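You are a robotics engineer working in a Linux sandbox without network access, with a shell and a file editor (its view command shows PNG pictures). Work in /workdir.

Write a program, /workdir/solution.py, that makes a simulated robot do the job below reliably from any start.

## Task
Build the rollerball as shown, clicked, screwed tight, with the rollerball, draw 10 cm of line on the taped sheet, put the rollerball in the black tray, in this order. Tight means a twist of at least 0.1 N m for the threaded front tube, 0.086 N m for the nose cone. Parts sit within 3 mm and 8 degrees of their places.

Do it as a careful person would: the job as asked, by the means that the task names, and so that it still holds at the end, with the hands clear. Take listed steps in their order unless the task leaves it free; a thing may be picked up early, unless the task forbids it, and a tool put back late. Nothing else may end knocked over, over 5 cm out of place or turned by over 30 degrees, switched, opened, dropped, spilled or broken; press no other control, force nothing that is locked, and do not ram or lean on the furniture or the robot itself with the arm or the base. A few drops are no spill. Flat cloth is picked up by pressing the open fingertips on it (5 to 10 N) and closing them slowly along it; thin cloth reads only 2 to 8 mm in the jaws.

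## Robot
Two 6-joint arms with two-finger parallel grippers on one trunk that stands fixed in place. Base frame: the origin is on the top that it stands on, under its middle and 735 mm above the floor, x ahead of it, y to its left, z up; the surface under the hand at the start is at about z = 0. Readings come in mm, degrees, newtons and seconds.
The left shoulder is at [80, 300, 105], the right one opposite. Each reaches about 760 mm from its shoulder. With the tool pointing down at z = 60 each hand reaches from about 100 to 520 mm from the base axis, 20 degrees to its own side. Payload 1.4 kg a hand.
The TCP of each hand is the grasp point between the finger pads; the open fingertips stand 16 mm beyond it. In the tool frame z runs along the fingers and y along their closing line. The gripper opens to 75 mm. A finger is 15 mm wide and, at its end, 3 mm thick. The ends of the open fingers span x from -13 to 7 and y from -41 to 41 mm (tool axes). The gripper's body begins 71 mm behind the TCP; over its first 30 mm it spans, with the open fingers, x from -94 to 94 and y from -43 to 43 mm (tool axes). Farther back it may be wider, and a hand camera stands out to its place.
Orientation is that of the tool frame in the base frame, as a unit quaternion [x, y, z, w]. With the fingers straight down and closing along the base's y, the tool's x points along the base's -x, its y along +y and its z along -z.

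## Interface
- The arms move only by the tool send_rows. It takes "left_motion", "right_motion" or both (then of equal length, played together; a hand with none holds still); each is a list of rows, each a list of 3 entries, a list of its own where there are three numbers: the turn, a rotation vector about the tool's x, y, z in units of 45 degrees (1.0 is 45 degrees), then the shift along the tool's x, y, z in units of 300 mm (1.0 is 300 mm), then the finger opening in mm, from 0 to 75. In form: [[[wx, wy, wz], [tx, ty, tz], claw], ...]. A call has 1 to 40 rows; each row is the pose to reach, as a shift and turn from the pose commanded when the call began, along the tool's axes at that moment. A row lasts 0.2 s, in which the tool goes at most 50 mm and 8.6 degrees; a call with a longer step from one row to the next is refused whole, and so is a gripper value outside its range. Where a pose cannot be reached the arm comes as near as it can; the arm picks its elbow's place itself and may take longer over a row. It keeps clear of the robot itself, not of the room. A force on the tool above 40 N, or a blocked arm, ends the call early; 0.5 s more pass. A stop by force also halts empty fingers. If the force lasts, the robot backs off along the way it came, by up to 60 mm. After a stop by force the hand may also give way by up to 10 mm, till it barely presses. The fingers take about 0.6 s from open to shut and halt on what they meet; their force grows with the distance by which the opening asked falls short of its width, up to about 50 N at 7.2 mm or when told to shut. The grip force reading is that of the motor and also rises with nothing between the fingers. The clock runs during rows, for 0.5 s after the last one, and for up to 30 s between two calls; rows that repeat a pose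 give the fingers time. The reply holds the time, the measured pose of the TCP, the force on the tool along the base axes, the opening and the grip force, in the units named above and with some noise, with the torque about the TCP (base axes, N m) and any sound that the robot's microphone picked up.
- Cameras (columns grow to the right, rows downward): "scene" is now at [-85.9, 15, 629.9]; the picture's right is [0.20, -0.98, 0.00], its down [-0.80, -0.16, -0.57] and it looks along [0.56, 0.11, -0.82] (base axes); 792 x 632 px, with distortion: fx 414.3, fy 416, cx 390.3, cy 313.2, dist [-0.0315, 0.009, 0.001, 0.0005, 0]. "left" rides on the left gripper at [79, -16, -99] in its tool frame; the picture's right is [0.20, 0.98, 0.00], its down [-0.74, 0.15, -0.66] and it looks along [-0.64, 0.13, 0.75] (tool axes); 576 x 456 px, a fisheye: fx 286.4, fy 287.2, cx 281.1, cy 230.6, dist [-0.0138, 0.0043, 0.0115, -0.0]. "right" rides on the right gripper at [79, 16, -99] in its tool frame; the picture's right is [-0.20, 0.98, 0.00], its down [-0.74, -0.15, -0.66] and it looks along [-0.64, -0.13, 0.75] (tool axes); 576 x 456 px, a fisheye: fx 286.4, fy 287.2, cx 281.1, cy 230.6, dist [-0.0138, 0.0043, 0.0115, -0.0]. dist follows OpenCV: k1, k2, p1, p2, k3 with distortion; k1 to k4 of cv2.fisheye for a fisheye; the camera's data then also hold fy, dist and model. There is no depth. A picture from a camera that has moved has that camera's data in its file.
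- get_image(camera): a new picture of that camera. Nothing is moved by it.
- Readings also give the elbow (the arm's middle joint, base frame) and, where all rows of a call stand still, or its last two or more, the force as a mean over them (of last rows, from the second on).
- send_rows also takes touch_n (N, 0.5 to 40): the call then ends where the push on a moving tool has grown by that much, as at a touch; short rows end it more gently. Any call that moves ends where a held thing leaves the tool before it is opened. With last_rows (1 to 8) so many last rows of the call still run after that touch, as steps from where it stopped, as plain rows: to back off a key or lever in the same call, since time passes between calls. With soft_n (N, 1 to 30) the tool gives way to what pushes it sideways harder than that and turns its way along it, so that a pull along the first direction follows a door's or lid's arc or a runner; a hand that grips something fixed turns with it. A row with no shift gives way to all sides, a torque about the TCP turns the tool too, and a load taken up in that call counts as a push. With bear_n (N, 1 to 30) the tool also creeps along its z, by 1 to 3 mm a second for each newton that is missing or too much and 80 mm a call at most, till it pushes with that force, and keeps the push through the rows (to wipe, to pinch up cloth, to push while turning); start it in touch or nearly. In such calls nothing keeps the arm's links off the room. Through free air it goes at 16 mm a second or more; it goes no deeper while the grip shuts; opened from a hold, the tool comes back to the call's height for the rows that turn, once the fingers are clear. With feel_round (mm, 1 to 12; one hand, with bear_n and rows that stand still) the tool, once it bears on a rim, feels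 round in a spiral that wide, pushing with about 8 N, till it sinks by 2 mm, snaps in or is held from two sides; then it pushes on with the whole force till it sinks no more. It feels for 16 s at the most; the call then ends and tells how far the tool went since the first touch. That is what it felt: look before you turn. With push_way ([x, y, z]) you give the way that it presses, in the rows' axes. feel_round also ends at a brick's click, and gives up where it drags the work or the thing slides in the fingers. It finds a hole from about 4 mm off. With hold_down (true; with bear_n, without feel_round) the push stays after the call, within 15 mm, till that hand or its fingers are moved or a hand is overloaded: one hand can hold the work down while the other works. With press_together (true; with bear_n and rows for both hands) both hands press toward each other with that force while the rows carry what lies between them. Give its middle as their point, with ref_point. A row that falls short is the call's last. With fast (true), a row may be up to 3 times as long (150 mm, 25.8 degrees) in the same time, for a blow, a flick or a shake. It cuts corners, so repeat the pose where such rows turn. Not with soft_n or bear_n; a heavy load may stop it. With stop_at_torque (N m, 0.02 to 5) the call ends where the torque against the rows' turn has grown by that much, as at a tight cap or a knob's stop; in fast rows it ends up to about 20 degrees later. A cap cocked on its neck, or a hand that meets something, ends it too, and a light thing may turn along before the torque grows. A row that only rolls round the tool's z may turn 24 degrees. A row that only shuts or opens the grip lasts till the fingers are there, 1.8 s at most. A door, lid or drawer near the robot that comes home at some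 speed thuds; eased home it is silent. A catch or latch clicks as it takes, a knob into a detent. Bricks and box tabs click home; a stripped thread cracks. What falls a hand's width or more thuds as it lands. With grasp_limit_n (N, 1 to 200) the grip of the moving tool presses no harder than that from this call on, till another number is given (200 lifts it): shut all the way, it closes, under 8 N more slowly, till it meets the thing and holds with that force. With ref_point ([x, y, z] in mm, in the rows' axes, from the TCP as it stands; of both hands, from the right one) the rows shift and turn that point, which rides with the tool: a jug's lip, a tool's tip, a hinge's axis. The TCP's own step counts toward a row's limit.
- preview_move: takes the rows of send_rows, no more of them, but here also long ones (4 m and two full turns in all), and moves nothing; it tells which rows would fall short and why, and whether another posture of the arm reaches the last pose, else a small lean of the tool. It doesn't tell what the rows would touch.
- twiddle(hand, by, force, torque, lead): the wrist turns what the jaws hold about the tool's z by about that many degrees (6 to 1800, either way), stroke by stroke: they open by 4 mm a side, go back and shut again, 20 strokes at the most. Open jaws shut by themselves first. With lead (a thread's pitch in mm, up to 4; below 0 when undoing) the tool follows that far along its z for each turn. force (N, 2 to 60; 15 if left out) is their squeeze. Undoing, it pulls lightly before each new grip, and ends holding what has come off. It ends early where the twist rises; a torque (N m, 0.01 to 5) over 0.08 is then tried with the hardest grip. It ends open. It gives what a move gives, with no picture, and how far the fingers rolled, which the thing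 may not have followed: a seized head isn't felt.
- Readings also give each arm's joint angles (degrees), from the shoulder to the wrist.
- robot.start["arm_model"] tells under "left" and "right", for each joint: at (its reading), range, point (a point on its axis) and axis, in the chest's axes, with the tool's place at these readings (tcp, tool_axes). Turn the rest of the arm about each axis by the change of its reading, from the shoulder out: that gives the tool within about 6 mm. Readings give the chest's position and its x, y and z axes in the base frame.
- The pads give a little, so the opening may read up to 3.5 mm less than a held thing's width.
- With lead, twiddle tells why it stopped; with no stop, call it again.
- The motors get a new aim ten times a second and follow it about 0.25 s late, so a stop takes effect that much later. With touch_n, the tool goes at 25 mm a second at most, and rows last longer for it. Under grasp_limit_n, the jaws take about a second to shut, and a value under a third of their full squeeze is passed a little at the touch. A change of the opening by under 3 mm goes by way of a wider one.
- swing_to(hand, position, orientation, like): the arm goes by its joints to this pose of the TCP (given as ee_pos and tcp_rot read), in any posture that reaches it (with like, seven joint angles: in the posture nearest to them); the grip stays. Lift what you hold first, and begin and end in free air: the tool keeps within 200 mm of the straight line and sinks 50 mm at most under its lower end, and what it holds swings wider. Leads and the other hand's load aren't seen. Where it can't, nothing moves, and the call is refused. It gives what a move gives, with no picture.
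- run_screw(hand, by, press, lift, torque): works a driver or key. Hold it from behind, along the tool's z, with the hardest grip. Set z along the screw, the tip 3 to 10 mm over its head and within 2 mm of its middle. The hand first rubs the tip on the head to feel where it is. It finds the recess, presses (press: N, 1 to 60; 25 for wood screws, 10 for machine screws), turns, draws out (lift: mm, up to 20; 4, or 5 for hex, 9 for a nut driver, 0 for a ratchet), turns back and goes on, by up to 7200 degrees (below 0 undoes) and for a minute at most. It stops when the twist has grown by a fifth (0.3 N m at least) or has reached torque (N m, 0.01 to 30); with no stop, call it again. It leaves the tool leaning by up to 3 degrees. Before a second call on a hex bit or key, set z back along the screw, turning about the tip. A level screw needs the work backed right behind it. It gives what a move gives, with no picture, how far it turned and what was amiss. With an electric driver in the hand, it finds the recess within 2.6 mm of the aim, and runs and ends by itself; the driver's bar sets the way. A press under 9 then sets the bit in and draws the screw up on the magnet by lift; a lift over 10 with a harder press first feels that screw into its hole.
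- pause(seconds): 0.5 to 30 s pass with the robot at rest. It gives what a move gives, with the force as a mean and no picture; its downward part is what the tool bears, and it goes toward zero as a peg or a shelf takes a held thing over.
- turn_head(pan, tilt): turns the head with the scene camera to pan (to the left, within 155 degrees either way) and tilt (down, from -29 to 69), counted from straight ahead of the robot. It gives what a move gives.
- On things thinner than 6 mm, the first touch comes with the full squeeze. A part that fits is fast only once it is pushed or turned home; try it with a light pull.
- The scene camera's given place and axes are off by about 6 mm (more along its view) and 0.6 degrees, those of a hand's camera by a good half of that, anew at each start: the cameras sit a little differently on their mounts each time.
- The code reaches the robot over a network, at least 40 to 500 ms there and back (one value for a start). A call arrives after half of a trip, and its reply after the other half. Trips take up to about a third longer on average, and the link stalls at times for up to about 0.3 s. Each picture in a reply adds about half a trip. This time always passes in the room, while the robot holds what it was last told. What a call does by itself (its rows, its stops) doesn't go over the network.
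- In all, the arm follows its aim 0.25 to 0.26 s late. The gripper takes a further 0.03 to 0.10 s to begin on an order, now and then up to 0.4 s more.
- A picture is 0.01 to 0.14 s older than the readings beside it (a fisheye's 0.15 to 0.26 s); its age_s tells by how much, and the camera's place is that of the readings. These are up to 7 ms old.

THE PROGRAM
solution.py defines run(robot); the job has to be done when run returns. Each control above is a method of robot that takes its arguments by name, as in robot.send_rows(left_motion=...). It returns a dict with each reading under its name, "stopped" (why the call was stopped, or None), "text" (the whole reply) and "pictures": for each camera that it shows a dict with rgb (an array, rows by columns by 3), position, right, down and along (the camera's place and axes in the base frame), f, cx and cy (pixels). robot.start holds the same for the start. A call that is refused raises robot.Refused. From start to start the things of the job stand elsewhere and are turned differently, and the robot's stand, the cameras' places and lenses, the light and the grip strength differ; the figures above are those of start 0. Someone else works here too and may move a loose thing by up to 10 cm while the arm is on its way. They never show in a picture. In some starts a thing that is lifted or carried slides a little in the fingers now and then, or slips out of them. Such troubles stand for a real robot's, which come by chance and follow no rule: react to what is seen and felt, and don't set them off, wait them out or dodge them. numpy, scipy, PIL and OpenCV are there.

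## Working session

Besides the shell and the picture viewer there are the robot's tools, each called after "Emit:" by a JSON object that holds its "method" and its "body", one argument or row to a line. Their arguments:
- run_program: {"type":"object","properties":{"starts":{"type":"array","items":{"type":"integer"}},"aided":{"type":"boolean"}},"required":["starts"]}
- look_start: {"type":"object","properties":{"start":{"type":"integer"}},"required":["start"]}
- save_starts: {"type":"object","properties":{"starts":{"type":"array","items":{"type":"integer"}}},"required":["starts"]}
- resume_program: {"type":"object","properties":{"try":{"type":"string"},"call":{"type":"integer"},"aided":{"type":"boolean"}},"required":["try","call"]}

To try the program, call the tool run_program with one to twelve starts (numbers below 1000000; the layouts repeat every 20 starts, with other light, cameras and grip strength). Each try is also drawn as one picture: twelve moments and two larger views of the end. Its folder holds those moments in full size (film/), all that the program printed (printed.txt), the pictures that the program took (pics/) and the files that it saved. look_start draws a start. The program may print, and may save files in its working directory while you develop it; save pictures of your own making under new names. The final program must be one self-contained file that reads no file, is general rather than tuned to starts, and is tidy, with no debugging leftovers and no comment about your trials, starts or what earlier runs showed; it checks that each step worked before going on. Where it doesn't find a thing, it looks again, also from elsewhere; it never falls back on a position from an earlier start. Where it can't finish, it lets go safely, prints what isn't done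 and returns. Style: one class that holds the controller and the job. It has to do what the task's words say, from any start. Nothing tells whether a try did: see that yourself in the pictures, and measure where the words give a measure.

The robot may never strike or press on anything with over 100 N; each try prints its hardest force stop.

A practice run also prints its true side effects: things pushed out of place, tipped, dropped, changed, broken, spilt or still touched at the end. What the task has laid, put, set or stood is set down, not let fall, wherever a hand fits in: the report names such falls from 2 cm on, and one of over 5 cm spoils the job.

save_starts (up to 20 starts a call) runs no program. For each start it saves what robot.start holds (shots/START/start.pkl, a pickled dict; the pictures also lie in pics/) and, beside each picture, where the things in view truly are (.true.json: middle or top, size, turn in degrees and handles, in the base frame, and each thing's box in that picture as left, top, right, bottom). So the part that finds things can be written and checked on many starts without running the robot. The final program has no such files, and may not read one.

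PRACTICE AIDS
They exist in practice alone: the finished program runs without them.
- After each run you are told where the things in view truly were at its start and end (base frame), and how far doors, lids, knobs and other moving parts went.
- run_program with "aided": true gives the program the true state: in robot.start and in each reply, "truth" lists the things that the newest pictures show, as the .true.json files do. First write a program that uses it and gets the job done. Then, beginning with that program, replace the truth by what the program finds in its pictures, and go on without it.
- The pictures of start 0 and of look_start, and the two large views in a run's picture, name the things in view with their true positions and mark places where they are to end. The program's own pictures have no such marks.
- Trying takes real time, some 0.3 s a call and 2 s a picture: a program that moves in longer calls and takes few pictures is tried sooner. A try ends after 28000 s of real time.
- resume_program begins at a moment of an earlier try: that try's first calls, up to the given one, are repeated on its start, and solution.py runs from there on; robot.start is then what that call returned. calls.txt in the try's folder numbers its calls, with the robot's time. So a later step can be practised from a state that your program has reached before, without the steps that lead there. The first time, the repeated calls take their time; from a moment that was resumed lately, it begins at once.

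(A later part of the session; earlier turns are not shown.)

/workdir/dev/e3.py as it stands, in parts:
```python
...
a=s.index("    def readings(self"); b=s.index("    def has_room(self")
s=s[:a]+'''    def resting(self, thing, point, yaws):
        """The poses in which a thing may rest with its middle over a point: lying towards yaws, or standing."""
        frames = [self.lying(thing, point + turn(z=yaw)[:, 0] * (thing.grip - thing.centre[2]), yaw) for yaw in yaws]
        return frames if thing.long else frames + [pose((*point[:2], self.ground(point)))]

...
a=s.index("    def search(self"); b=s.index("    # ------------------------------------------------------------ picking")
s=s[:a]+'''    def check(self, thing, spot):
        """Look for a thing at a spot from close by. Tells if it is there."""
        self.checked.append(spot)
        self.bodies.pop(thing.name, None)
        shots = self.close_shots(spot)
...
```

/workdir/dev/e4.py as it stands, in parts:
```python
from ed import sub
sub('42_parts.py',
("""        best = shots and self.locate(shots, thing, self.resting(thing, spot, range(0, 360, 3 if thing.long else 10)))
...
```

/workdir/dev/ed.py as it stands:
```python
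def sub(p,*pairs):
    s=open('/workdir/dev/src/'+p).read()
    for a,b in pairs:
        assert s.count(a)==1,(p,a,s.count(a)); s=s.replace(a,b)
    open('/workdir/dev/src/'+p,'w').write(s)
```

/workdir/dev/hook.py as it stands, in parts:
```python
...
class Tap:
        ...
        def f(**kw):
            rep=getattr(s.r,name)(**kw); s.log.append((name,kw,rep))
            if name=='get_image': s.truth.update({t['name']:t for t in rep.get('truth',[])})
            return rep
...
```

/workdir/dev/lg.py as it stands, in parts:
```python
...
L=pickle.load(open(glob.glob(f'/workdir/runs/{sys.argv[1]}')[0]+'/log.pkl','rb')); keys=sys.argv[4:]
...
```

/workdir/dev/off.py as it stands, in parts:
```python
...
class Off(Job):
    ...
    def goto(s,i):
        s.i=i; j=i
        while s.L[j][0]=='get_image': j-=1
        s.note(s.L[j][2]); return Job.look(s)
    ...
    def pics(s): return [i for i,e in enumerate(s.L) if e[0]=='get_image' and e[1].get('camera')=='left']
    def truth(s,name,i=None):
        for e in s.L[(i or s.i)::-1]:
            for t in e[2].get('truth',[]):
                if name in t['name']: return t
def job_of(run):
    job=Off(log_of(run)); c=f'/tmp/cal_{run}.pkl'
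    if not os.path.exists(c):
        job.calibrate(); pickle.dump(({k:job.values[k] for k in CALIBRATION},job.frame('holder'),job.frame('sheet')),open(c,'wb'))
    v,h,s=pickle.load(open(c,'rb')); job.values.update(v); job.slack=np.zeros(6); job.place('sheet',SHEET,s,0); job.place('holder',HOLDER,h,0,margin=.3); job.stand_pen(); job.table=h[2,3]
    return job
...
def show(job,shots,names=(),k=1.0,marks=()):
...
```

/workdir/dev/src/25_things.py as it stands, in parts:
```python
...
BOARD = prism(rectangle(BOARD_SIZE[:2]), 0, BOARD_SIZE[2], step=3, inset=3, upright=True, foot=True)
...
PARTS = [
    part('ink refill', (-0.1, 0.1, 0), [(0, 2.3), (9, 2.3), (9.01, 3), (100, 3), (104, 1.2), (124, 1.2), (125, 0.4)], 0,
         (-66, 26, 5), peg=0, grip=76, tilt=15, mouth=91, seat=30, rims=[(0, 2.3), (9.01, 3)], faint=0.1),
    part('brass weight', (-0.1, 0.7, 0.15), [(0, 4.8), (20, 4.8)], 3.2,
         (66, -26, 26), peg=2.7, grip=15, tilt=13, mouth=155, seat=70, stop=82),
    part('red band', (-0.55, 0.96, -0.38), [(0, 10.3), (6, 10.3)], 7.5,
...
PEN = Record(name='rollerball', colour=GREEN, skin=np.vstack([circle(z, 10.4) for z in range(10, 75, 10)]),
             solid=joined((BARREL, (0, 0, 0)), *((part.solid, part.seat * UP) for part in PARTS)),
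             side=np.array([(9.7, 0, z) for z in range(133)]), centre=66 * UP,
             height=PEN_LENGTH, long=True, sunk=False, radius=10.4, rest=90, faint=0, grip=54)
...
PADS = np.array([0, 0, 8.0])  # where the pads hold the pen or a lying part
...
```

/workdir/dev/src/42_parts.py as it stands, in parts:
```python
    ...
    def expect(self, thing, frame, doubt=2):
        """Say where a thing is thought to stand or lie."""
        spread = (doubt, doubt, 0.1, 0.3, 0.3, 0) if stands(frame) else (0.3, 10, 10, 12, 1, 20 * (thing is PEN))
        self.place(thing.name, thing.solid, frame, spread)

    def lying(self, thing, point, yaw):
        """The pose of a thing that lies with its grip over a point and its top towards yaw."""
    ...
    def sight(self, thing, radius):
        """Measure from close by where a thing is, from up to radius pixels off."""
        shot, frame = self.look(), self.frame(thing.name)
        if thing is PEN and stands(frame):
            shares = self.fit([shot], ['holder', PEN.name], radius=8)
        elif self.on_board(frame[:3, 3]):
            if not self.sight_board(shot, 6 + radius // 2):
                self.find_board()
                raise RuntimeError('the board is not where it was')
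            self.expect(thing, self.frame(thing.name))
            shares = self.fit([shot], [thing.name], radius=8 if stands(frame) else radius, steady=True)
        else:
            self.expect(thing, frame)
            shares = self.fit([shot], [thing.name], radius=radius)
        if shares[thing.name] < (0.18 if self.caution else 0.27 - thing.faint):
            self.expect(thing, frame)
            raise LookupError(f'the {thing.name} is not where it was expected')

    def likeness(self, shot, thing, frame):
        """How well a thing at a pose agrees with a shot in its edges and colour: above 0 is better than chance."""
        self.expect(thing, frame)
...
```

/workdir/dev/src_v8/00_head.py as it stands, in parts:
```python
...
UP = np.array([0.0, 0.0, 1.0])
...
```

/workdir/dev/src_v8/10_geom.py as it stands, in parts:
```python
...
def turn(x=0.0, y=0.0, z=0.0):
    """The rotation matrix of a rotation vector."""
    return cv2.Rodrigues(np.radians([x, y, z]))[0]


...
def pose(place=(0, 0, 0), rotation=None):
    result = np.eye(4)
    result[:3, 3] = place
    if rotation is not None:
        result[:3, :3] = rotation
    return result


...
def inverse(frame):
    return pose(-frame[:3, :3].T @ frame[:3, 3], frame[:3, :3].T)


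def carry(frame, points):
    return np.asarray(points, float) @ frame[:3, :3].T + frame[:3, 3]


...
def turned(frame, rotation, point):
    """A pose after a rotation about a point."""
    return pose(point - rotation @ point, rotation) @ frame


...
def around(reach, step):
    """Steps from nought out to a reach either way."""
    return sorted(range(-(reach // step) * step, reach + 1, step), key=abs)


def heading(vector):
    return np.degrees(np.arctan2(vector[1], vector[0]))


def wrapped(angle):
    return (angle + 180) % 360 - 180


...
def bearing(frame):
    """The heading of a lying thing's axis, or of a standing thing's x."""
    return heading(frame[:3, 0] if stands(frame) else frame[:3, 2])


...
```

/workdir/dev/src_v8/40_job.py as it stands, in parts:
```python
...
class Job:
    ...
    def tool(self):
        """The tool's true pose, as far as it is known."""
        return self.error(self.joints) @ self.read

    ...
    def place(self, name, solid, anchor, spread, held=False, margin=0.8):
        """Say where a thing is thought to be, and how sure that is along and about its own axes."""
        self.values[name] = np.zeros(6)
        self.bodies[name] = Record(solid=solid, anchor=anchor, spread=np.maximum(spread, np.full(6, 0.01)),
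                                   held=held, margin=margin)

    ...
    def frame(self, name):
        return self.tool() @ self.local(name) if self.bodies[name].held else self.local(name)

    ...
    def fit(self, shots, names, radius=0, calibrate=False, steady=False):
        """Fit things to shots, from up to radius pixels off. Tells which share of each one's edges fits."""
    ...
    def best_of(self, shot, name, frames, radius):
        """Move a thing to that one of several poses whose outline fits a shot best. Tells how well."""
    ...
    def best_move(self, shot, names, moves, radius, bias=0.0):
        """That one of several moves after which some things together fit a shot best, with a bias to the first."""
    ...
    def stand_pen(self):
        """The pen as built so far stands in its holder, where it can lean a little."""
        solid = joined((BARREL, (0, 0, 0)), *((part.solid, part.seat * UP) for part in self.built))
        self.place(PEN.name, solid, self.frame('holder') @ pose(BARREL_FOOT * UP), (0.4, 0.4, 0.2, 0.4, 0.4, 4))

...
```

```bash
cd /workdir/dev; cat > t58.py <<'E'
from off import *
for d in sorted(glob.glob('../runs/040_*'))+sorted(glob.glob('../runs/038_*'))[:6]:
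    run=d.split('/')[-1]; job=job_of(run); L=job.L; P=job.pics()
    c=[p for p in P if L[p-1][0]=='send_rows' and 12<=len(L[p-1][1]['left_motion'])<=14 and 'grasp_limit_n' in L[p-2][1] and 25<L[p-1][2]['left_finger_gap']<29][0]
    job.built=list(PARTS); job.stand_pen(); out=[]; pos=[]
    for side in (0,-2,2):
      for mode in ('a','b'):
        job.slack=np.zeros(6); s=job.goto(c); T=job.tool(); f=job.lying(PEN,carry(T,PADS)+side*T[:3,1],heading(T[:3,1])-90)
        job.expect(PEN,f)
        job.best_of(s,PEN.name,[f@pose((0,y,0),turn(z=roll)) for y in around(5,1) for roll in ((0,) if mode=='a' else (0,-15,15,30))],6)
        out.append(job.fit([s],[PEN.name],radius=6)[PEN.name]); pos.append(carry(inverse(T),carry(job.frame(PEN.name),54*UP))[1])
    print(run,np.array(out).reshape(3,2).round(2).tolist(),np.round(pos,1),flush=True)
E
timeout 570 python3 t58.py
```

```text
040_start820 [[0.35, 0.32], [0.35, 0.32], [0.35, 0.32]] [-8.7 -5.2 -8.7 -5.2 -8.5 -5.2]
040_start824 [[0.62, 0.66], [0.62, 0.66], [0.79, 0.66]] [-6.8 -3.5 -6.8 -3.5 -3.8 -3.5]
040_start825 [[0.76, 0.77], [0.76, 0.77], [0.76, 0.77]] [-4.  -3.9 -4.  -3.9 -4.  -3.9]
040_start826 [[0.49, 0.53], [0.49, 0.53], [0.49, 0.53]] [-6.1 -5.6 -6.1 -5.6 -6.1 -5.6]
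040_start827 [[0.52, 0.82], [0.52, 0.82], [0.52, 0.52]] [-2.4 -2.3 -2.4 -2.7 -2.4 -2.4]
040_start830 [[0.8, 0.7], [0.66, 0.7], [0.8, 0.66]] [-3.8 -3.4 -3.8 -3.4 -3.8 -3.7]
040_start832 [[0.49, 0.41], [0.49, 0.41], [0.49, 0.41]] [-4.2 -2.4 -4.2 -2.4 -4.2 -2.4]
040_start833 [[0.79, 0.78], [0.79, 0.78], [0.79, 0.78]] [1.7 1.8 1.7 1.8 1.7 1.8]
040_start836 [[0.74, 0.75], [0.74, 0.74], [0.75, 0.77]] [-3.7 -3.9 -3.8 -3.8 -3.6 -4. ]
040_start837 [[0.82, 0.8], [0.82, 0.8], [0.81, 0.8]] [-3.9 -4.1 -3.9 -4.1 -4.  -4.1]
040_start838 [[0.29, 0.36], [0.29, 0.36], [0.31, 0.36]] [-6.5 -4.4 -6.5 -4.4 -6.6 -4.4]
040_start839 [[0.66, 0.66], [0.66, 0.66], [0.66, 0.66]] [-2.5 -2.5 -2.5 -2.5 -2.5 -2.5]
038_start702 [[0.61, 0.73], [0.61, 0.73], [0.61, 0.73]] [0.3 1.3 0.3 1.3 0.3 1.3]
038_start704 [[0.56, 0.63], [0.63, 0.63], [0.64, 0.63]] [-4.2 -3.6 -4.  -3.6 -3.6 -3.8]
038_start706 [[0.83, 0.83], [0.83, 0.83], [0.83, 0.83]] [-0.4 -0.4 -0.4 -0.4 -0.4 -0.4]
038_start707 [[0.32, 0.36], [0.32, 0.36], [0.32, 0.36]] [-2.  -1.1 -2.  -1.1 -2.  -1.1]
038_start708 [[0.32, 0.36], [0.32, 0.36], [0.32, 0.36]] [-2.4 -3.1 -2.4 -3.1 -2.4 -3.1]
038_start709 [[0.57, 0.73], [0.57, 0.6], [0.57, 0.73]] [1.5 2.3 1.5 0.1 1.5 2.3]
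```

```bash
cd /workdir/dev; cat > t59.py <<'E'
from off import *
ims=[]
for run in ('040_start820','040_start838','038_start707','038_start708','040_start832','040_start826'):
    job=job_of(run); L=job.L; P=job.pics()
    c=[p for p in P if L[p-1][0]=='send_rows' and 12<=len(L[p-1][1]['left_motion'])<=14 and 'grasp_limit_n' in L[p-2][1] and 25<L[p-1][2]['left_finger_gap']<29][0]
    job.built=list(PARTS); job.stand_pen()
    job.slack=np.zeros(6); s=job.goto(c); T=job.tool(); f=job.lying(PEN,carry(T,PADS),heading(T[:3,1])-90)
    job.expect(PEN,f)
    job.best_of(s,PEN.name,[f@pose((0,y,0),turn(z=roll)) for y in around(5,1) for roll in (0,-15,15,30)],6)
    print(run,job.fit([s],[PEN.name],radius=6),job.values[PEN.name],job.truth('rollerball'))
    show(job,[s],[PEN.name],k=2.6); ims.append(cv2.imread('/workdir/v/a.png')[480:1080,480:1080])
cv2.imwrite('/workdir/v/a.png',np.vstack([np.hstack(ims[:3]),np.hstack(ims[3:])]))
E
timeout 570 python3 t59.py
```

```text
040_start820 {'rollerball': np.float64(0.31868131868131866)} [-0.09 -1.61 -1.42  1.95  1.24 -6.13] {'name': 'rollerball', 'centre': [309.0, 58.0, 10.0], 'size': [18.0, 21.0, 91.0], 'yaw': 118.0, 'tilt': 90, 'foot_top_z': [-2.0, 23.0]}
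040_start838 {'rollerball': np.float64(0.3620689655172414)} [-0.1  -1.89  0.55  2.96  0.81 -1.19] {'name': 'rollerball', 'centre': [305.0, 108.0, 11.0], 'size': [18.0, 21.0, 91.0], 'yaw': 125.0, 'tilt': 90, 'foot_top_z': [-2.0, 24.0]}
038_start707 {'rollerball': np.float64(0.36)} [-0.03  0.7  -3.09  3.06  0.1   3.47] {'name': 'rollerball', 'centre': [263.0, -12.0, 11.0], 'size': [18.0, 21.0, 91.0], 'yaw': 102.0, 'tilt': 90, 'foot_top_z': [-2.0, 23.0]}
038_start708 {'rollerball': np.float64(0.36127167630057805)} [-0.02 -0.68 -2.11  2.8   0.19  2.76] {'name': 'rollerball', 'centre': [262.0, -4.0, 11.0], 'size': [18.0, 21.0, 91.0], 'yaw': 115.0, 'tilt': 90, 'foot_top_z': [-3.0, 24.0]}
040_start832 {'rollerball': np.float64(0.4133949191685912)} [-0.16 -1.06 -1.06  1.77  0.16  0.55] {'name': 'rollerball', 'centre': [258.0, 4.0, 10.0], 'size': [18.0, 21.0, 91.0], 'yaw': 119.0, 'tilt': 90, 'foot_top_z': [-3.0, 24.0]}
040_start826 {'rollerball': np.float64(0.5323529411764706)} [-0.09 -1.16 -2.27  1.71  0.66 -5.09] {'name': 'rollerball', 'centre': [308.0, 9.0, 10.0], 'size': [18.0, 21.0, 91.0], 'yaw': 117.0, 'tilt': 90, 'foot_top_z': [-2.0, 23.0]}
```

View /workdir/v/a.png

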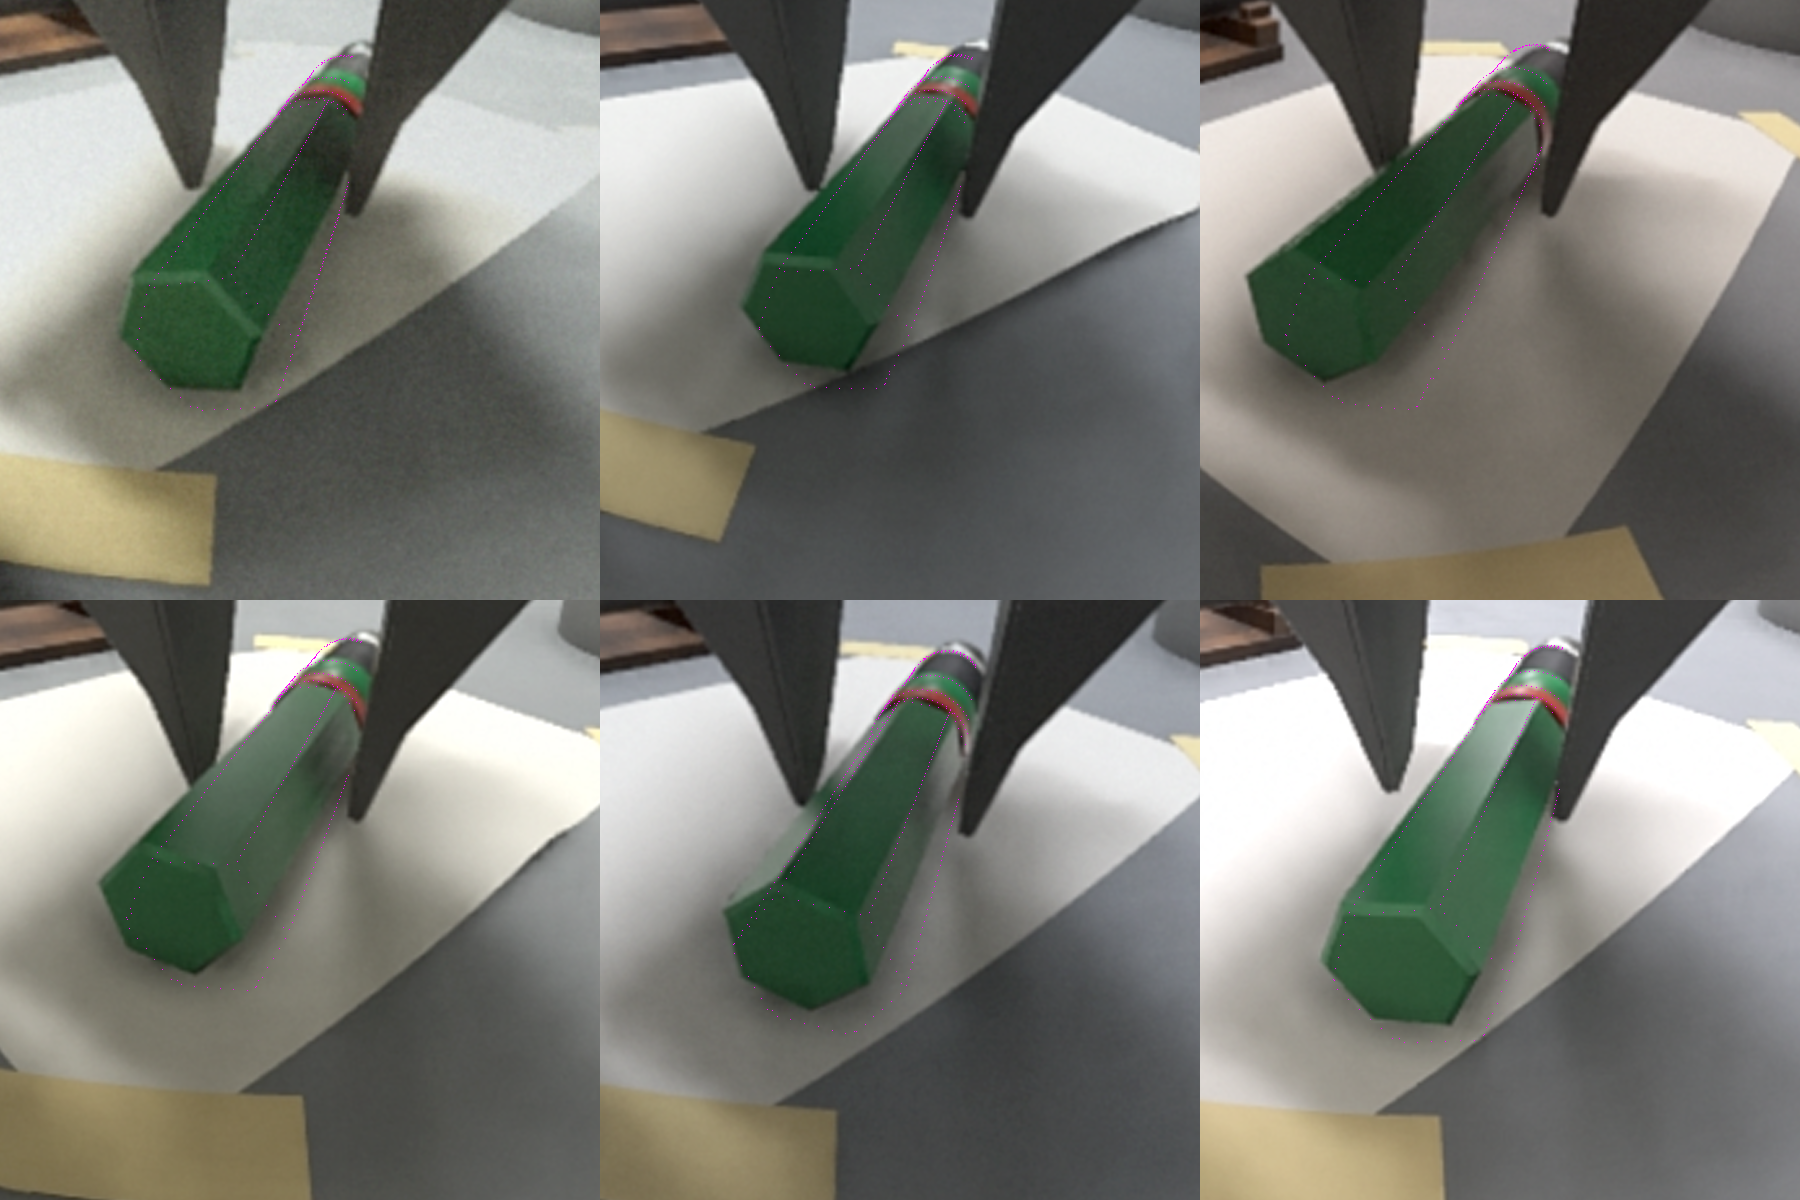

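```bash
cd /workdir/dev; cat > t58.py <<'E'
from off import *
import time
for d in sorted(glob.glob('../runs/040_*'))+sorted(glob.glob('../runs/038_*'))[:6]:
    run=d.split('/')[-1]; job=job_of(run); L=job.L; P=job.pics()
    c=[p for p in P if L[p-1][0]=='send_rows' and 12<=len(L[p-1][1]['left_motion'])<=14 and 'grasp_limit_n' in L[p-2][1] and 25<L[p-1][2]['left_finger_gap']<29][0]
    job.built=list(PARTS); job.stand_pen(); out=[]; pos=[]
    for side in (0,2):
      for mode in ('a','b'):
        job.slack=np.zeros(6); s=job.goto(c); T=job.tool(); f=job.lying(PEN,carry(T,PADS)+side*T[:3,1],heading(T[:3,1])-90)
        job.expect(PEN,f); t0=time.time(); g=carry(f,54*UP)
        if mode=='a':
            job.expect(PEN,job.best_move(s,[PEN.name],[turned(pose(y*f[:3,1]),turn(z=yaw),g) for y in around(6,1) for yaw in around(12,2)],4)@f)
        else:
            job.best_of(s,PEN.name,[turned(f@pose((0,y,0),turn(z=roll)),turn(z=yaw),g) for y in around(6,2) for yaw in around(12,3) for roll in (0,30)],6)
        dt=time.time()-t0
        out.append(job.fit([s],[PEN.name],radius=6)[PEN.name]); pos.append(carry(inverse(T),carry(job.frame(PEN.name),54*UP))[1]); pos.append(wrapped(bearing(job.frame(PEN.name))-bearing(f)))
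    print(run,np.array(out).reshape(2,2).round(2).tolist(),np.round(pos,1),round(dt,1),flush=True)
E
timeout 570 python3 t58.py
```

```text
040_start820 [[0.57, 0.66], [0.58, 0.66]] [-5.1 -4.5 -2.8 -6.  -5.1 -4.5 -2.8 -6. ] 19.6
040_start824 [[0.69, 0.57], [0.75, 0.57]] [-4.4 -2.1 -3.2 -2.5 -3.8 -2.2 -3.2 -2.6] 17.5
040_start825 [[0.77, 0.54], [0.77, 0.52]] [-4.  -1.1 -3.6 -1.7 -4.  -1.1 -3.2 -1.7] 18.4
040_start826 [[0.63, 0.57], [0.63, 0.57]] [-4.2 -2.8 -2.7 -3.9 -4.1 -2.8 -2.7 -3.9] 16.9
040_start827 [[0.53, 0.52], [0.52, 0.53]] [-4.8  1.6 -4.8  1.6 -4.8  1.6 -4.7  1.6] 18.8
040_start830 [[0.8, 0.52], [0.67, 0.52]] [-3.8 -0.2 -3.2 -0.5 -3.9  0.2 -3.2 -0.5] 16.7
040_start832 [[0.6, 0.58], [0.59, 0.58]] [-2.8 -2.6 -0.4 -3.7 -0.2 -3.7 -0.4 -3.7] 17.7
040_start833 [[0.73, 0.73], [0.74, 0.45]] [ 1.7 -1.9  1.7 -1.9  1.7 -1.9  1.4 -2.5] 17.5
040_start836 [[0.75, 0.74], [0.75, 0.76]] [-3.7  1.5 -3.7  1.5 -3.8  1.5 -3.8  1.5] 17.2
040_start837 [[0.82, 0.68], [0.68, 0.68]] [-3.9 -0.3 -4.8  0.1 -4.8  0.1 -4.8  0.1] 19.0
040_start838 [[0.5, 0.83], [0.54, 0.83]] [-5.4 -5.1 -2.4 -6.8 -5.6 -5.4 -2.4 -6.8] 17.8
040_start839 [[0.75, 0.76], [0.75, 0.76]] [-2.7 -1.5 -2.8 -1.5 -2.7 -1.5 -2.8 -1.5] 19.2
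038_start702 [[0.61, 0.61], [0.61, 0.61]] [ 0.3 -0.1  0.3 -0.1  0.3 -0.1  0.3 -0.1] 18.7
038_start704 [[0.64, 0.63], [0.65, 0.67]] [-3.6  0.6 -3.7  0.6 -3.6  0.6 -4.2  0.6] 18.0
```

```bash
cd /workdir/dev; python3 - <<'E'
from ed import sub
sub('42_parts.py',("""        else:
            self.expect(thing, frame)
            shares = self.fit([shot], [thing.name], radius=radius)
""","""        else:
            self.expect(thing, frame)
            if thing.long:
                grip, aside = carry(frame, thing.grip * UP), np.cross(UP, frame[:3, 2])
                moves = [turned(pose(y * aside), turn(z=yaw), grip) for y in around(6, 1) for yaw in around(12, 2)]
                self.expect(thing, self.best_move(shot, [thing.name], moves, radius, bias=0.03) @ frame)
            shares = self.fit([shot], [thing.name], radius=radius)
"""))
E
cat > t58.py <<'E'
from off import *
import time
for d in sorted(glob.glob('../runs/040_*'))+sorted(glob.glob('../runs/038_*'))[:6]:
    run=d.split('/')[-1]; job=job_of(run); L=job.L; P=job.pics()
    c=[p for p in P if L[p-1][0]=='send_rows' and 12<=len(L[p-1][1]['left_motion'])<=14 and 'grasp_limit_n' in L[p-2][1] and 25<L[p-1][2]['left_finger_gap']<29][0]
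    job.built=list(PARTS); job.stand_pen(); out=[]; job.place('board',BOARD,pose((300,600,0)),0)
    F=job.fit
    def fit(*a,**k): r=F(*a,**k); out.append(r[PEN.name]); return r
    job.fit=fit
    for side,rad in ((0,6),(2,6),(-2,6),(0,25)):
        job.slack=np.zeros(6); s=job.goto(c); T=job.tool(); f=job.lying(PEN,carry(T,PADS)+side*T[:3,1],heading(T[:3,1])-90)
        job.expect(PEN,f); t0=time.time(); job.look=lambda:s
        job.sight(PEN,rad); out.append(time.time()-t0)
    print(run,np.round(out,2),flush=True)
E
timeout 570 python3 t58.py; python3 lg.py 040_start833 284 330 cone; grep -n "cone" ../runs/040_start833/out.txt
```

```text
040_start820 [0.57 0.82 0.58 0.77 0.57 0.78 0.57 0.85]
040_start824 [0.69 0.77 0.59 0.77 0.67 0.8  0.67 0.83]
040_start825 [0.77 0.77 0.77 0.8  0.77 0.72 0.77 0.97]
040_start826 [0.63 0.76 0.63 0.75 0.63 0.78 0.59 0.85]
040_start827 [0.52 0.81 0.52 0.74 0.35 0.79 0.52 0.8 ]
040_start830 [0.66 0.79 0.67 0.76 0.66 0.94 0.71 0.82]
040_start832 [0.49 0.75 0.59 0.79 0.59 0.79 0.49 0.93]
040_start833 [0.73 0.82 0.74 0.76 0.79 0.72 0.73 0.87]
040_start836 [0.75 0.8  0.75 0.8  0.75 0.79 0.75 0.94]
040_start837 [0.82 0.73 0.68 0.68 0.82 0.7  0.82 0.73]
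040_start838 [0.54 0.67 0.54 0.65 0.51 0.63 0.53 0.71]
040_start839 [0.75 0.64 0.75 0.65 0.76 0.7  0.74 0.9 ]
038_start702 [0.61 0.82 0.6  0.8  0.57 0.84 0.61 0.91]
038_start704 [0.64 0.83 0.65 0.81 0.64 0.75 0.64 0.79]
038_start706 [0.77 0.8  0.8  0.76 0.79 0.78 0.83 0.81]
038_start707 [0.41 0.69 0.43 0.69 0.76 0.7  0.46 0.84]
038_start708 [0.47 0.68 0.46 0.7  0.46 0.75 0.44 0.82]
038_start709 [0.49 0.73 0.59 0.74 0.57 0.75 0.49 0.85]
284 n6 267.8 239.5 190.9 F -0.3 0.0 -0.9 g 24.2 
285 n11 270.1 237.9 192.2 F 0.1 0.4 -0.3 g 24.2 
286 n6 272.9 237.9 72.3 F -0.4 0.2 1.5 g 24.2 
287 img ('e cone', 270.0, 227.0, 7.0, 106, -47.0)
288 n5 272.1 237.0 190.0 F -0.1 0.1 -1.6 g 24.2 
289 n23 268.5 249.1 191.0 F 1.2 -0.7 1.4 g 39.2 
290 n2 270.9 245.4 190.0 F 0.0 0.2 -0.8 g 39.2 
291 n5 270.4 245.1 76.8 F 1.2 -1.4 1.7 g 39.2 
292 img ('e cone', 270.0, 227.0, 7.0, 106, -47.0)
293 n2 280.3 249.1 49.6 F 0.8 -0.6 0.4 g 39.2 
294 n2 280.4 251.6 29.1 F 0.1 -0.7 0.9 g 39.2 touch 
295 n2 281.5 250.7 23.0 F 1.7 -0.3 0.9 g 39.2 touch 
296 n2 281.7 250.2 23.9 F -1.3 0.5 -0.8 g 39.2 
297 img ('e cone', 270.0, 227.0, 7.0, 106, -47.0)
298 n2 280.1 249.2 23.1 F -0.8 0.4 -0.9 g 39.2 
299 n2 280.9 248.6 23.1 F 1.2 0.0 0.9 g 39.2 
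300 n2 280.4 248.1 19.7 F 0.1 -0.4 1.1 g 39.2 touch 
301 n2 280.3 248.6 18.6 F -1.2 0.0 0.2 g 39.2 touch 
302 n3 280.3 248.5 18.7 F -0.5 0.6 -0.2 g 16.2 grasp 
303 n4 280.7 248.3 42.7 F -0.5 -0.1 -1.4 g 16.2 
304 img ('e cone', 270.0, 227.0, 32.0, 105, -51.0)
305 n7 281.1 248.0 192.2 F -0.7 2.1 -1.8 g 16.2 
306 n9 268.2 50.3 198.6 F 1.3 -2.0 2.3 g 0.0 STOP heard: thud stopped in row 8 (left hand): the held thing left the tool; the commanded pose is now the measured one
307 n3 267.9 50.9 197.6 F 0.3 0.6 -1.7 g 32.0 grasp 
308 n15 236.9 104.5 194.4 F 1.4 -1.7 0.9 g 32.0 
309 img ('e cone', 338.0, 195.0, 13.0, 0, -27.0)
310 n4 240.2 6.1 197.4 F -2.1 3.4 -1.8 g 32.0 
311 img ('e cone', 338.0, 195.0, 13.0, 0, -27.0)
312 n6 314.8 104.1 195.1 F 2.5 -1.3 1.2 g 32.0 
313 img ('e cone', 338.0, 195.0, 13.0, 0, -27.0)
314 n4 315.1 7.0 197.0 F -1.3 1.6 -0.6 g 32.0 
315 img ('e cone', 338.0, 195.0, 13.0, 0, -27.0)
316 n7 335.2 202.0 192.6 F 1.8 -2.8 1.1 g 24.0 
317 n6 337.6 202.3 75.8 F 0.1 0.0 1.6 g 24.0 
318 img ('e cone', 338.0, 195.0, 13.0, 0, -27.0)
319 n5 335.5 201.2 189.5 F 2.4 -1.3 1.9 g 24.0 
320 n11 339.7 199.9 191.5 F -2.5 -0.2 -1.0 g 24.0 
321 n6 339.0 198.1 70.7 F 0.0 0.0 0.4 g 24.0 
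322 img ('e cone', 338.0, 195.0, 13.0, 0, -27.0)
323 n6 339.4 198.1 190.7 F -1.7 1.4 -1.6 g 24.0 
324 n6 336.9 198.2 192.2 F -0.9 0.7 -1.5 g 34.0 
325 n6 334.9 198.9 53.5 F -0.5 -0.2 1.2 g 34.0 
326 img ('e cone', 338.0, 195.0, 13.0, 0, -27.0)
327 n2 336.7 200.5 32.6 F -0.4 -0.3 1.5 g 34.0 touch 
328 n2 336.0 199.5 20.2 F 0.1 0.7 1.6 g 34.0 touch 
329 n2 335.9 200.0 19.2 F -1.2 -0.2 0.9 g 34.0 
35:  fit73 c260 cone 0.00 slack [ 0.    0.01 -0.   -0.02 -0.04  0.01]
36:Trouble: the nose cone is not where it was expected.
37:  recover nose cone c 260 fit 73 
38:  confirm  cone c 269 2 [(344.0, 297.0, 23.0, 'S', 0.05)]
40:  check  cone c 287 fit 82 [281. 234.  12.] True (array([279., 230.,   8.]), -133, 0.25)
41:NOTE  -> cone c 287 [278. 229.   8.] -133 ([270.0, 227.0, 7.0], 106, -47.0)
42:  fit83 c292 cone 0.19 slack [ 0.03 -0.02 -0.02  0.02 -0.06  0.  ]
43:  fit84 c297 cone 0.22 slack [ 0.01 -0.03 -0.03  0.03 -0.06  0.  ]
44:  fit85 c304 cone 0.29 slack [0. 0. 0. 0. 0. 0.]
45:  held  cone c 304 fit 85 [ 6.7 -0.   7.6] 112.6 16.2 
46:Trouble: the nose cone slipped from the fingers.
47:  recover nose cone c 306 fit 85 
48:  check  cone c 322 fit 90 [348. 194.  12.] True (array([349., 194.,  12.]), 'S', 0.26)
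49:NOTE  -> cone c 322 [349. 194.  13.] S ([338.0, 195.0, 13.0], 0, -27.0)
50:  held  cone c 340 fit 93 [-0.5  0.  15.8] 6.7 16.5 
51:  held  cone c 342 fit 94 [-0.3  0.  15.6] 6.4 16.5 [-0.2 -1.4 45.8]
52:  held  cone c 345 fit 95 [-0.3  0.  15.6] 7.3 16.5 [ 0.5 -0.  29.9]
53:  held  cone c 351 fit 96 [ 0.5 -0.  20.5] 13.1 16.2 [ 0.8 -0.4 -5.1]
```

```bash
cd /workdir/dev; grep -h "cone" ../runs/038_start713/out.txt | head -12; cat > t60.py <<'E'
from off import *
job=job_of('040_start833'); ims=[]
for c in (287,292,297,304):
    s=job.goto(c); im=cv2.resize(np.uint8(255*(s.image[...,::-1]/255)**.7),None,fx=3,fy=3,interpolation=cv2.INTER_CUBIC)[::-1,::-1]
    ims.append(im[620:1070,660:1110])
f=[cv2.resize(cv2.imread(f'../runs/040_start833/fit_{k:03d}.jpg'),None,fx=1.5,fy=1.5)[620:1070,660:1110] for k in (82,83,84,85)]
cv2.imwrite('/workdir/v/a.png',np.vstack([np.hstack(ims),np.hstack(f)]))
E
timeout 200 python3 t60.py
```

```text
  fit67 c263 cone 0.11 slack [ 0.   -0.05 -0.06 -0.02  0.   -0.  ]
Trouble: the nose cone is not where it was expected.
NOTE recover nose cone c 263 fit 67 
  confirm  cone c 272 2 [(346.0, 298.0, 24.0, 'S', 0.01)]
  fit72 c277 cone 0.19 slack [ 0.   -0.15 -0.13 -0.04 -0.08 -0.01]
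  fit73 c277 cone 0.17 slack [ 0.   -0.15 -0.13 -0.04 -0.08 -0.01]
  fit74 c277 cone 0.34 slack [ 0.   -0.15 -0.13 -0.04 -0.08 -0.01]
  fit75 c277 cone 0.31 slack [ 0.   -0.15 -0.13 -0.04 -0.08 -0.01]
  fit77 c277 cone 0.27 slack [ 0.   -0.15 -0.13 -0.04 -0.08 -0.01]
  fit79 c277 cone 0.17 slack [ 0.   -0.15 -0.13 -0.04 -0.08 -0.01]
  fit81 c277 cone 0.30 slack [ 0.   -0.15 -0.13 -0.04 -0.08 -0.01]
  fit84 c279 cone 0.28 slack [ 0.21 -0.04 -0.27 -0.08 -0.38  0.02]
```

View /workdir/v/a.png

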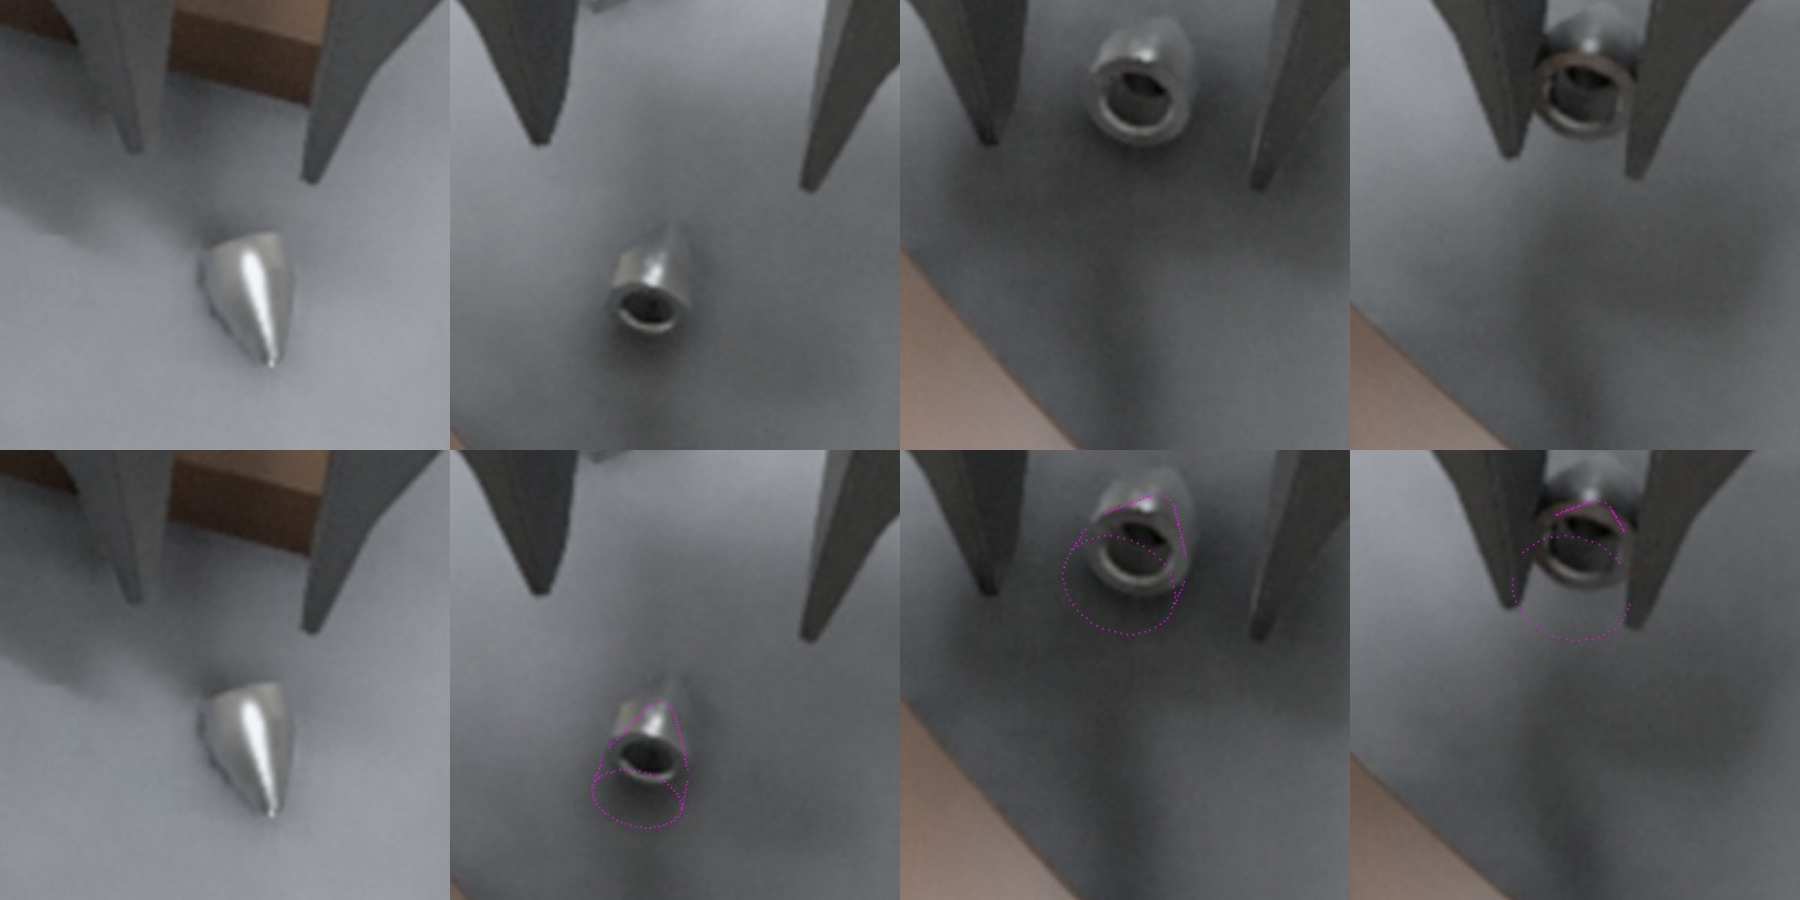

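```bash
cd /workdir/dev; sed -n 1,108p src/20_solids.py; cat src/30_vision.py | sed -n 1,125p
```

```text
# ---------------------------------------------------------------- solids
# A solid has edges(eye): points on its edges as seen from there, with their directions;
# distance(points): about how far points lie outside it; and a bounding sphere (middle, reach).

def segment(a, b, step=1.5):
    a, b = np.asarray(a, float), np.asarray(b, float)
    count = max(1, int(length(b - a) / step))
    along = (np.arange(count)[:, None] + 0.5) / count
    return np.hstack([a + along * (b - a), np.tile(unit(b - a), (count, 1))])


def circle(z, radius, step=1.5):
    angle = np.linspace(0, 2 * np.pi, max(10, int(2 * np.pi * radius / step)), endpoint=False)
    cos, sin = np.cos(angle), np.sin(angle)
    return np.stack([radius * cos, radius * sin, z + 0 * cos, -sin, cos, 0 * cos], 1)


def lathe(outside, bore=0.0, rims=None, step=1.5):
    """A turned part. outside: (height, radius) from the bottom up; rims: the circles that show."""
    heights, radii = np.array(outside, float).T
    if rims is None:
        rims = list(outside) + ([(heights[-1], bore)] if bore else [])

    def edges(eye):
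        found = [circle(z, radius, step) for z, radius in rims]
        for (z0, r0), (z1, r1) in zip(outside, outside[1:]):
            if z1 - z0 < 2:
                continue
            cosine = (r0 + (r1 - r0) * (eye[2] - z0) / (z1 - z0)) / max(length(eye[:2]), 1e-6)
            for side in (-1, 1) if abs(cosine) < 1 else ():
                angle = np.arctan2(eye[1], eye[0]) + side * np.arccos(cosine)
                out = np.array([np.cos(angle), np.sin(angle), 0])
                found.append(segment(r0 * out + z0 * UP, r1 * out + z1 * UP, step))
        return np.vstack(found)

    def distance(points):
        z, radius = points[..., 2], np.hypot(points[..., 0], points[..., 1])
        return np.maximum.reduce([heights[0] - z, z - heights[-1],
                                  radius - np.interp(z, heights, radii), (bore or -1) - radius])

    return Record(edges=edges, distance=distance, middle=UP * (heights[0] + heights[-1]) / 2,
                  reach=np.hypot(np.ptp(heights) / 2, radii.max()))


def prism(corners, low, high, step=1.5, inset=0.0, upright=False, foot=False, wall=np.inf):
    """An upright prism over a convex, anticlockwise outline; hollow if it has a wall's thickness.

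    Its top edges show, less an inset at the corners; if asked, its upright and foot edges too.
    """
    corners = np.c_[corners, np.zeros(len(corners))]
    sides = unit(np.roll(corners, -1, 0) - corners)
    normals = np.cross(sides, UP)
    found = [segment(a + inset * side + z * UP, b - inset * side + z * UP, step)
             for a, b, side in zip(corners, np.roll(corners, -1, 0), sides) for z in (high, low)[:1 + foot]]
    if upright:
        found += [segment(a + low * UP, a + high * UP, step) for a in corners]

    def distance(points):
        beside = (points @ normals.T - (corners * normals).sum(1)).max(-1)
        return np.maximum.reduce([low - points[..., 2], points[..., 2] - high, beside, -beside - wall])

    middle = corners.mean(0)
    return Record(edges=lambda eye: np.vstack(found), distance=distance, middle=middle + UP * (low + high) / 2,
                  reach=np.hypot((high - low) / 2, length(corners - middle).max()))


def rectangle(size):
    return np.array([(1, 1), (-1, 1), (-1, -1), (1, -1)]) * np.array(size) / 2


def joined(*pieces):
    """One solid of several, each given with its shift."""
    pieces = [(solid, np.array(shift, float)) for solid, shift in pieces]
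    middles = np.array([solid.middle + shift for solid, shift in pieces])
    middle = (middles.min(0) + middles.max(0)) / 2
    return Record(
        edges=lambda eye: np.vstack([solid.edges(eye - shift) + np.r_[shift, 0, 0, 0] for solid, shift in pieces]),
        distance=lambda points: np.min([solid.distance(points - shift) for solid, shift in pieces], 0),
        middle=middle, reach=max(length(m - middle) + solid.reach for m, (solid, _) in zip(middles, pieces)))


def finger_width(z):
    """Where a finger's front edge is, along the tool's x, and how thick the finger is there."""
    return np.interp(z, (-66, -33, 2, 16), (-90, -50, -17.5, -4.4)), np.interp(z, (-55.7, -11.5, 15), (25.9, 7.35, 2.8))


def fingers(gap):
    """The fingers at an opening, and the gripper's body, in the tool's frame."""
    back = np.array([(6.5, 2.8, 15.0), (6.75, 7.35, -11.5), (6.6, 25.9, -55.7)])
    front = np.array([(-4.4, 0.0, 16.0), (-17.5, 0.2, 2.3), (-50.0, 2.5, -33.2)])

    def edges(eye):
        found = []
        for side in (-1, 1):
            for line in (back, front) if side * eye[1] < gap / 2 - 6 else (back,):
                line = (line + [0, gap / 2, 0]) * [1, side, 1]
                found += [segment(a + (b - a) / 8, b - (b - a) / 8, 2) for a, b in zip(line, line[1:])]
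            found.append(segment((7, side * (gap / 2 + 0.6), 14.7), (7, side * (gap / 2 + 1.2), 14.7), 0.19))
        return np.vstack(found)

    def distance(points):
        x, out, z = points[..., 0], np.abs(points[..., 1]) - gap / 2, points[..., 2]
        edge, thickness = finger_width(z)
        return np.minimum(np.maximum.reduce([z - 15.5, x - 6.6, edge - x, -out, out - thickness]),
                          np.maximum.reduce([z + 62, x - 28, -94 - x, out - 30]))

    return Record(edges=edges, distance=distance, middle=np.array([-20, 0, -40.0]), reach=100.0)

# ---------------------------------------------------------------- pictures

def to_pixels(lens, points):
    """Where points in the camera's frame show in its picture."""
    k, x, y, z = lens['dist'], points[..., 0], points[..., 1], points[..., 2]
    if lens['model'] == 'fisheye':
        off = np.maximum(np.hypot(x, y), 1e-9)
        angle = np.arctan2(off, z)
        a2 = angle * angle
        scale = angle * (1 + a2 * (k[0] + a2 * (k[1] + a2 * (k[2] + a2 * k[3])))) / off
        u, v = x * scale, y * scale
    else:
        a, b = x / np.maximum(z, 1), y / np.maximum(z, 1)
        r2 = np.minimum(a * a + b * b, 3)
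        scale = 1 + r2 * (k[0] + r2 * (k[1] + r2 * k[4]))
        u = a * scale + 2 * k[2] * a * b + k[3] * (r2 + 2 * a * a)
        v = b * scale + 2 * k[3] * a * b + k[2] * (r2 + 2 * b * b)
    return np.stack([lens['f'] * u + lens['cx'], lens['fy'] * v + lens['cy']], -1)


def to_rays(lens, pixels):
    """The directions of a fisheye's pixels in the camera's frame."""
    k = lens['dist']
    flat = (np.asarray(pixels, float) - [lens['cx'], lens['cy']]) / [lens['f'], lens['fy']]
    angle = off = length(flat)
    for _ in range(6):
        a2 = angle * angle
        angle = off / (1 + a2 * (k[0] + a2 * (k[1] + a2 * (k[2] + a2 * k[3]))))
    return np.concatenate([unit(flat) * np.sin(angle)[..., None], np.cos(angle)[..., None]], -1)


def camera_of(picture):
    axes = np.array([picture['right'], picture['down'], picture['along']]).T
    return pose(picture['position'], Rotation.from_matrix(axes).as_matrix())


def sample(image, pixels):
    """An image's values between its pixels."""
    where = [pixels[..., 1], pixels[..., 0]]
    if image.ndim == 2:
        return map_coordinates(image, where, order=1, mode='nearest')
    return np.stack([map_coordinates(plane, where, order=1, mode='nearest') for plane in np.moveaxis(image, 2, 0)], -1)


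def in_picture(shot, pixels):
    """Which pixels lie well within a shot and within the round rim of its lens."""
    lens, size = shot.lens, np.array(shot.image.shape[1::-1])
    return ((pixels > 3) & (pixels < size - 4)).all(-1) & (length(pixels - (lens['cx'], lens['cy'])) < 1.04 * lens['f'])


def edge_maps(image):
    """For eight directions, how clearly each pixel lies on an edge across it (0 to 1), with a blank border."""
    smooth = cv2.GaussianBlur(255 * (image / 255) ** 0.7, (0, 0), 0.7)
    dx, dy = cv2.Sobel(smooth, -1, 1, 0, scale=0.125), cv2.Sobel(smooth, -1, 0, 1, scale=0.125)
    slopes = np.array([length(dx * np.cos(a) + dy * np.sin(a)) for a in np.arange(8) * np.pi / 8])
    clear = np.maximum(slopes - np.roll(slopes, 4, 0), 0)
    return np.pad((clear / (clear + 9)).astype(np.float32), ((0, 0), (BORDER, BORDER), (BORDER, BORDER)))


def hidden(points, solid, frame, margin):
    """Which points in the camera's frame lie behind a solid."""
    rays, distance = unit(points), length(points)
    middle = carry(frame, solid.middle)
    near = length(np.cross(rays, middle)) < solid.reach + margin + 1
    depths = (rays[near] @ middle)[:, None] + np.arange(-solid.reach, solid.reach, 1.0)
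    inside = solid.distance(carry(inverse(frame), rays[near, None] * depths[..., None])) < margin
    result = np.zeros(len(points), bool)
    result[near] = (inside & (depths < distance[near, None] - 0.7) & (depths > 20)).any(1)
    return result


def project(shot, edges, frame):
    """Those edges that fall within a shot, with their pixels and normals. frame takes them to the camera's frame."""
    pixels = to_pixels(shot.lens, carry(frame, edges[:, :3]))
    along = unit(to_pixels(shot.lens, carry(frame, edges[:, :3] + 0.1 * edges[:, 3:])) - pixels)
    kept = in_picture(shot, pixels)
    return Record(edges=edges[kept], points=edges[kept, :3], pixels=pixels[kept], normals=along[kept, ::-1] * [1, -1])


def outline(shot, solid, frame, blockers=(), edges=None):
    """A solid's edges, or other lines on it, as far as they show past blockers (solid, frame, margin)."""
    edges = project(shot, solid.edges(inverse(frame)[:3, 3]) if edges is None else edges, frame).edges
    for blocker in ((solid, frame, -0.25), *blockers):
        edges = edges[~hidden(carry(frame, edges[:, :3]), *blocker)]
    return project(shot, edges, frame)


def match_scores(shot, line, radius):
    """How well an outline fits the shot's edges at each whole shift of up to radius pixels."""
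    bins = np.round(np.arctan2(line.normals[:, 1], line.normals[:, 0]) * 8 / np.pi).astype(int) % 8
    u, v = np.round(line.pixels.T).astype(int) + BORDER - radius
    windows = np.lib.stride_tricks.sliding_window_view(shot.maps, (2 * radius + 1,) * 2, (1, 2))
    return windows[bins, v, u].sum(0) / max(len(bins), 1)


def match(shot, line, radius):
    """The best shift of an outline, with a slight preference for small ones, and its score."""
    scores = match_scores(shot, line, radius)
    steps = np.arange(-radius, radius + 1)
    weighted = scores * (1 - 0.12 * (steps[:, None] ** 2 + steps ** 2) / radius ** 2)
    v, u = np.unravel_index(weighted.argmax(), scores.shape)
    return np.array([u - radius, v - radius]), float(scores[v, u])


def trace(image, line, reach, shift=(0, 0), least=10):
    """The edge points found across an outline, within reach pixels of it."""
    steps = np.arange(-reach - 1.5, reach + 1.51, 0.5)
    start = line.pixels + shift
    across = start[:, None] + line.normals[:, None] * steps[:, None]
    along = (line.normals[:, ::-1] * [1, -1])[:, None]
    values = sum(sample(image, across + k * along) for k in (-1, 0, 1)) / 3
    slope = length(values[:, 4:] - values[:, :-4])
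    steps, rows = steps[2:-2], np.arange(len(start))
    peak = np.clip((slope * np.exp(-0.7 * (steps / reach) ** 2)).argmax(1), 1, len(steps) - 2)
    for _ in range(2):
        peak = np.clip(peak + np.argmax([slope[rows, peak + k] for k in (-1, 0, 1)], 0) - 1, 1, len(steps) - 2)
    before, top, after = (slope[rows, peak + k] for k in (-1, 0, 1))
    offset = steps[peak] + 0.25 * (before - after) / np.minimum(before - 2 * top + after, -1e-6)
    good = (top > least) & (top >= before) & (top >= after)
    return Record(points=line.points[good], normals=line.normals[good],
                  pixels=(start + line.normals * offset[:, None])[good])


def misfit(lens, found, frame):
    return ((to_pixels(lens, carry(frame, found.points)) - found.pixels) * found.normals).sum(1)
```

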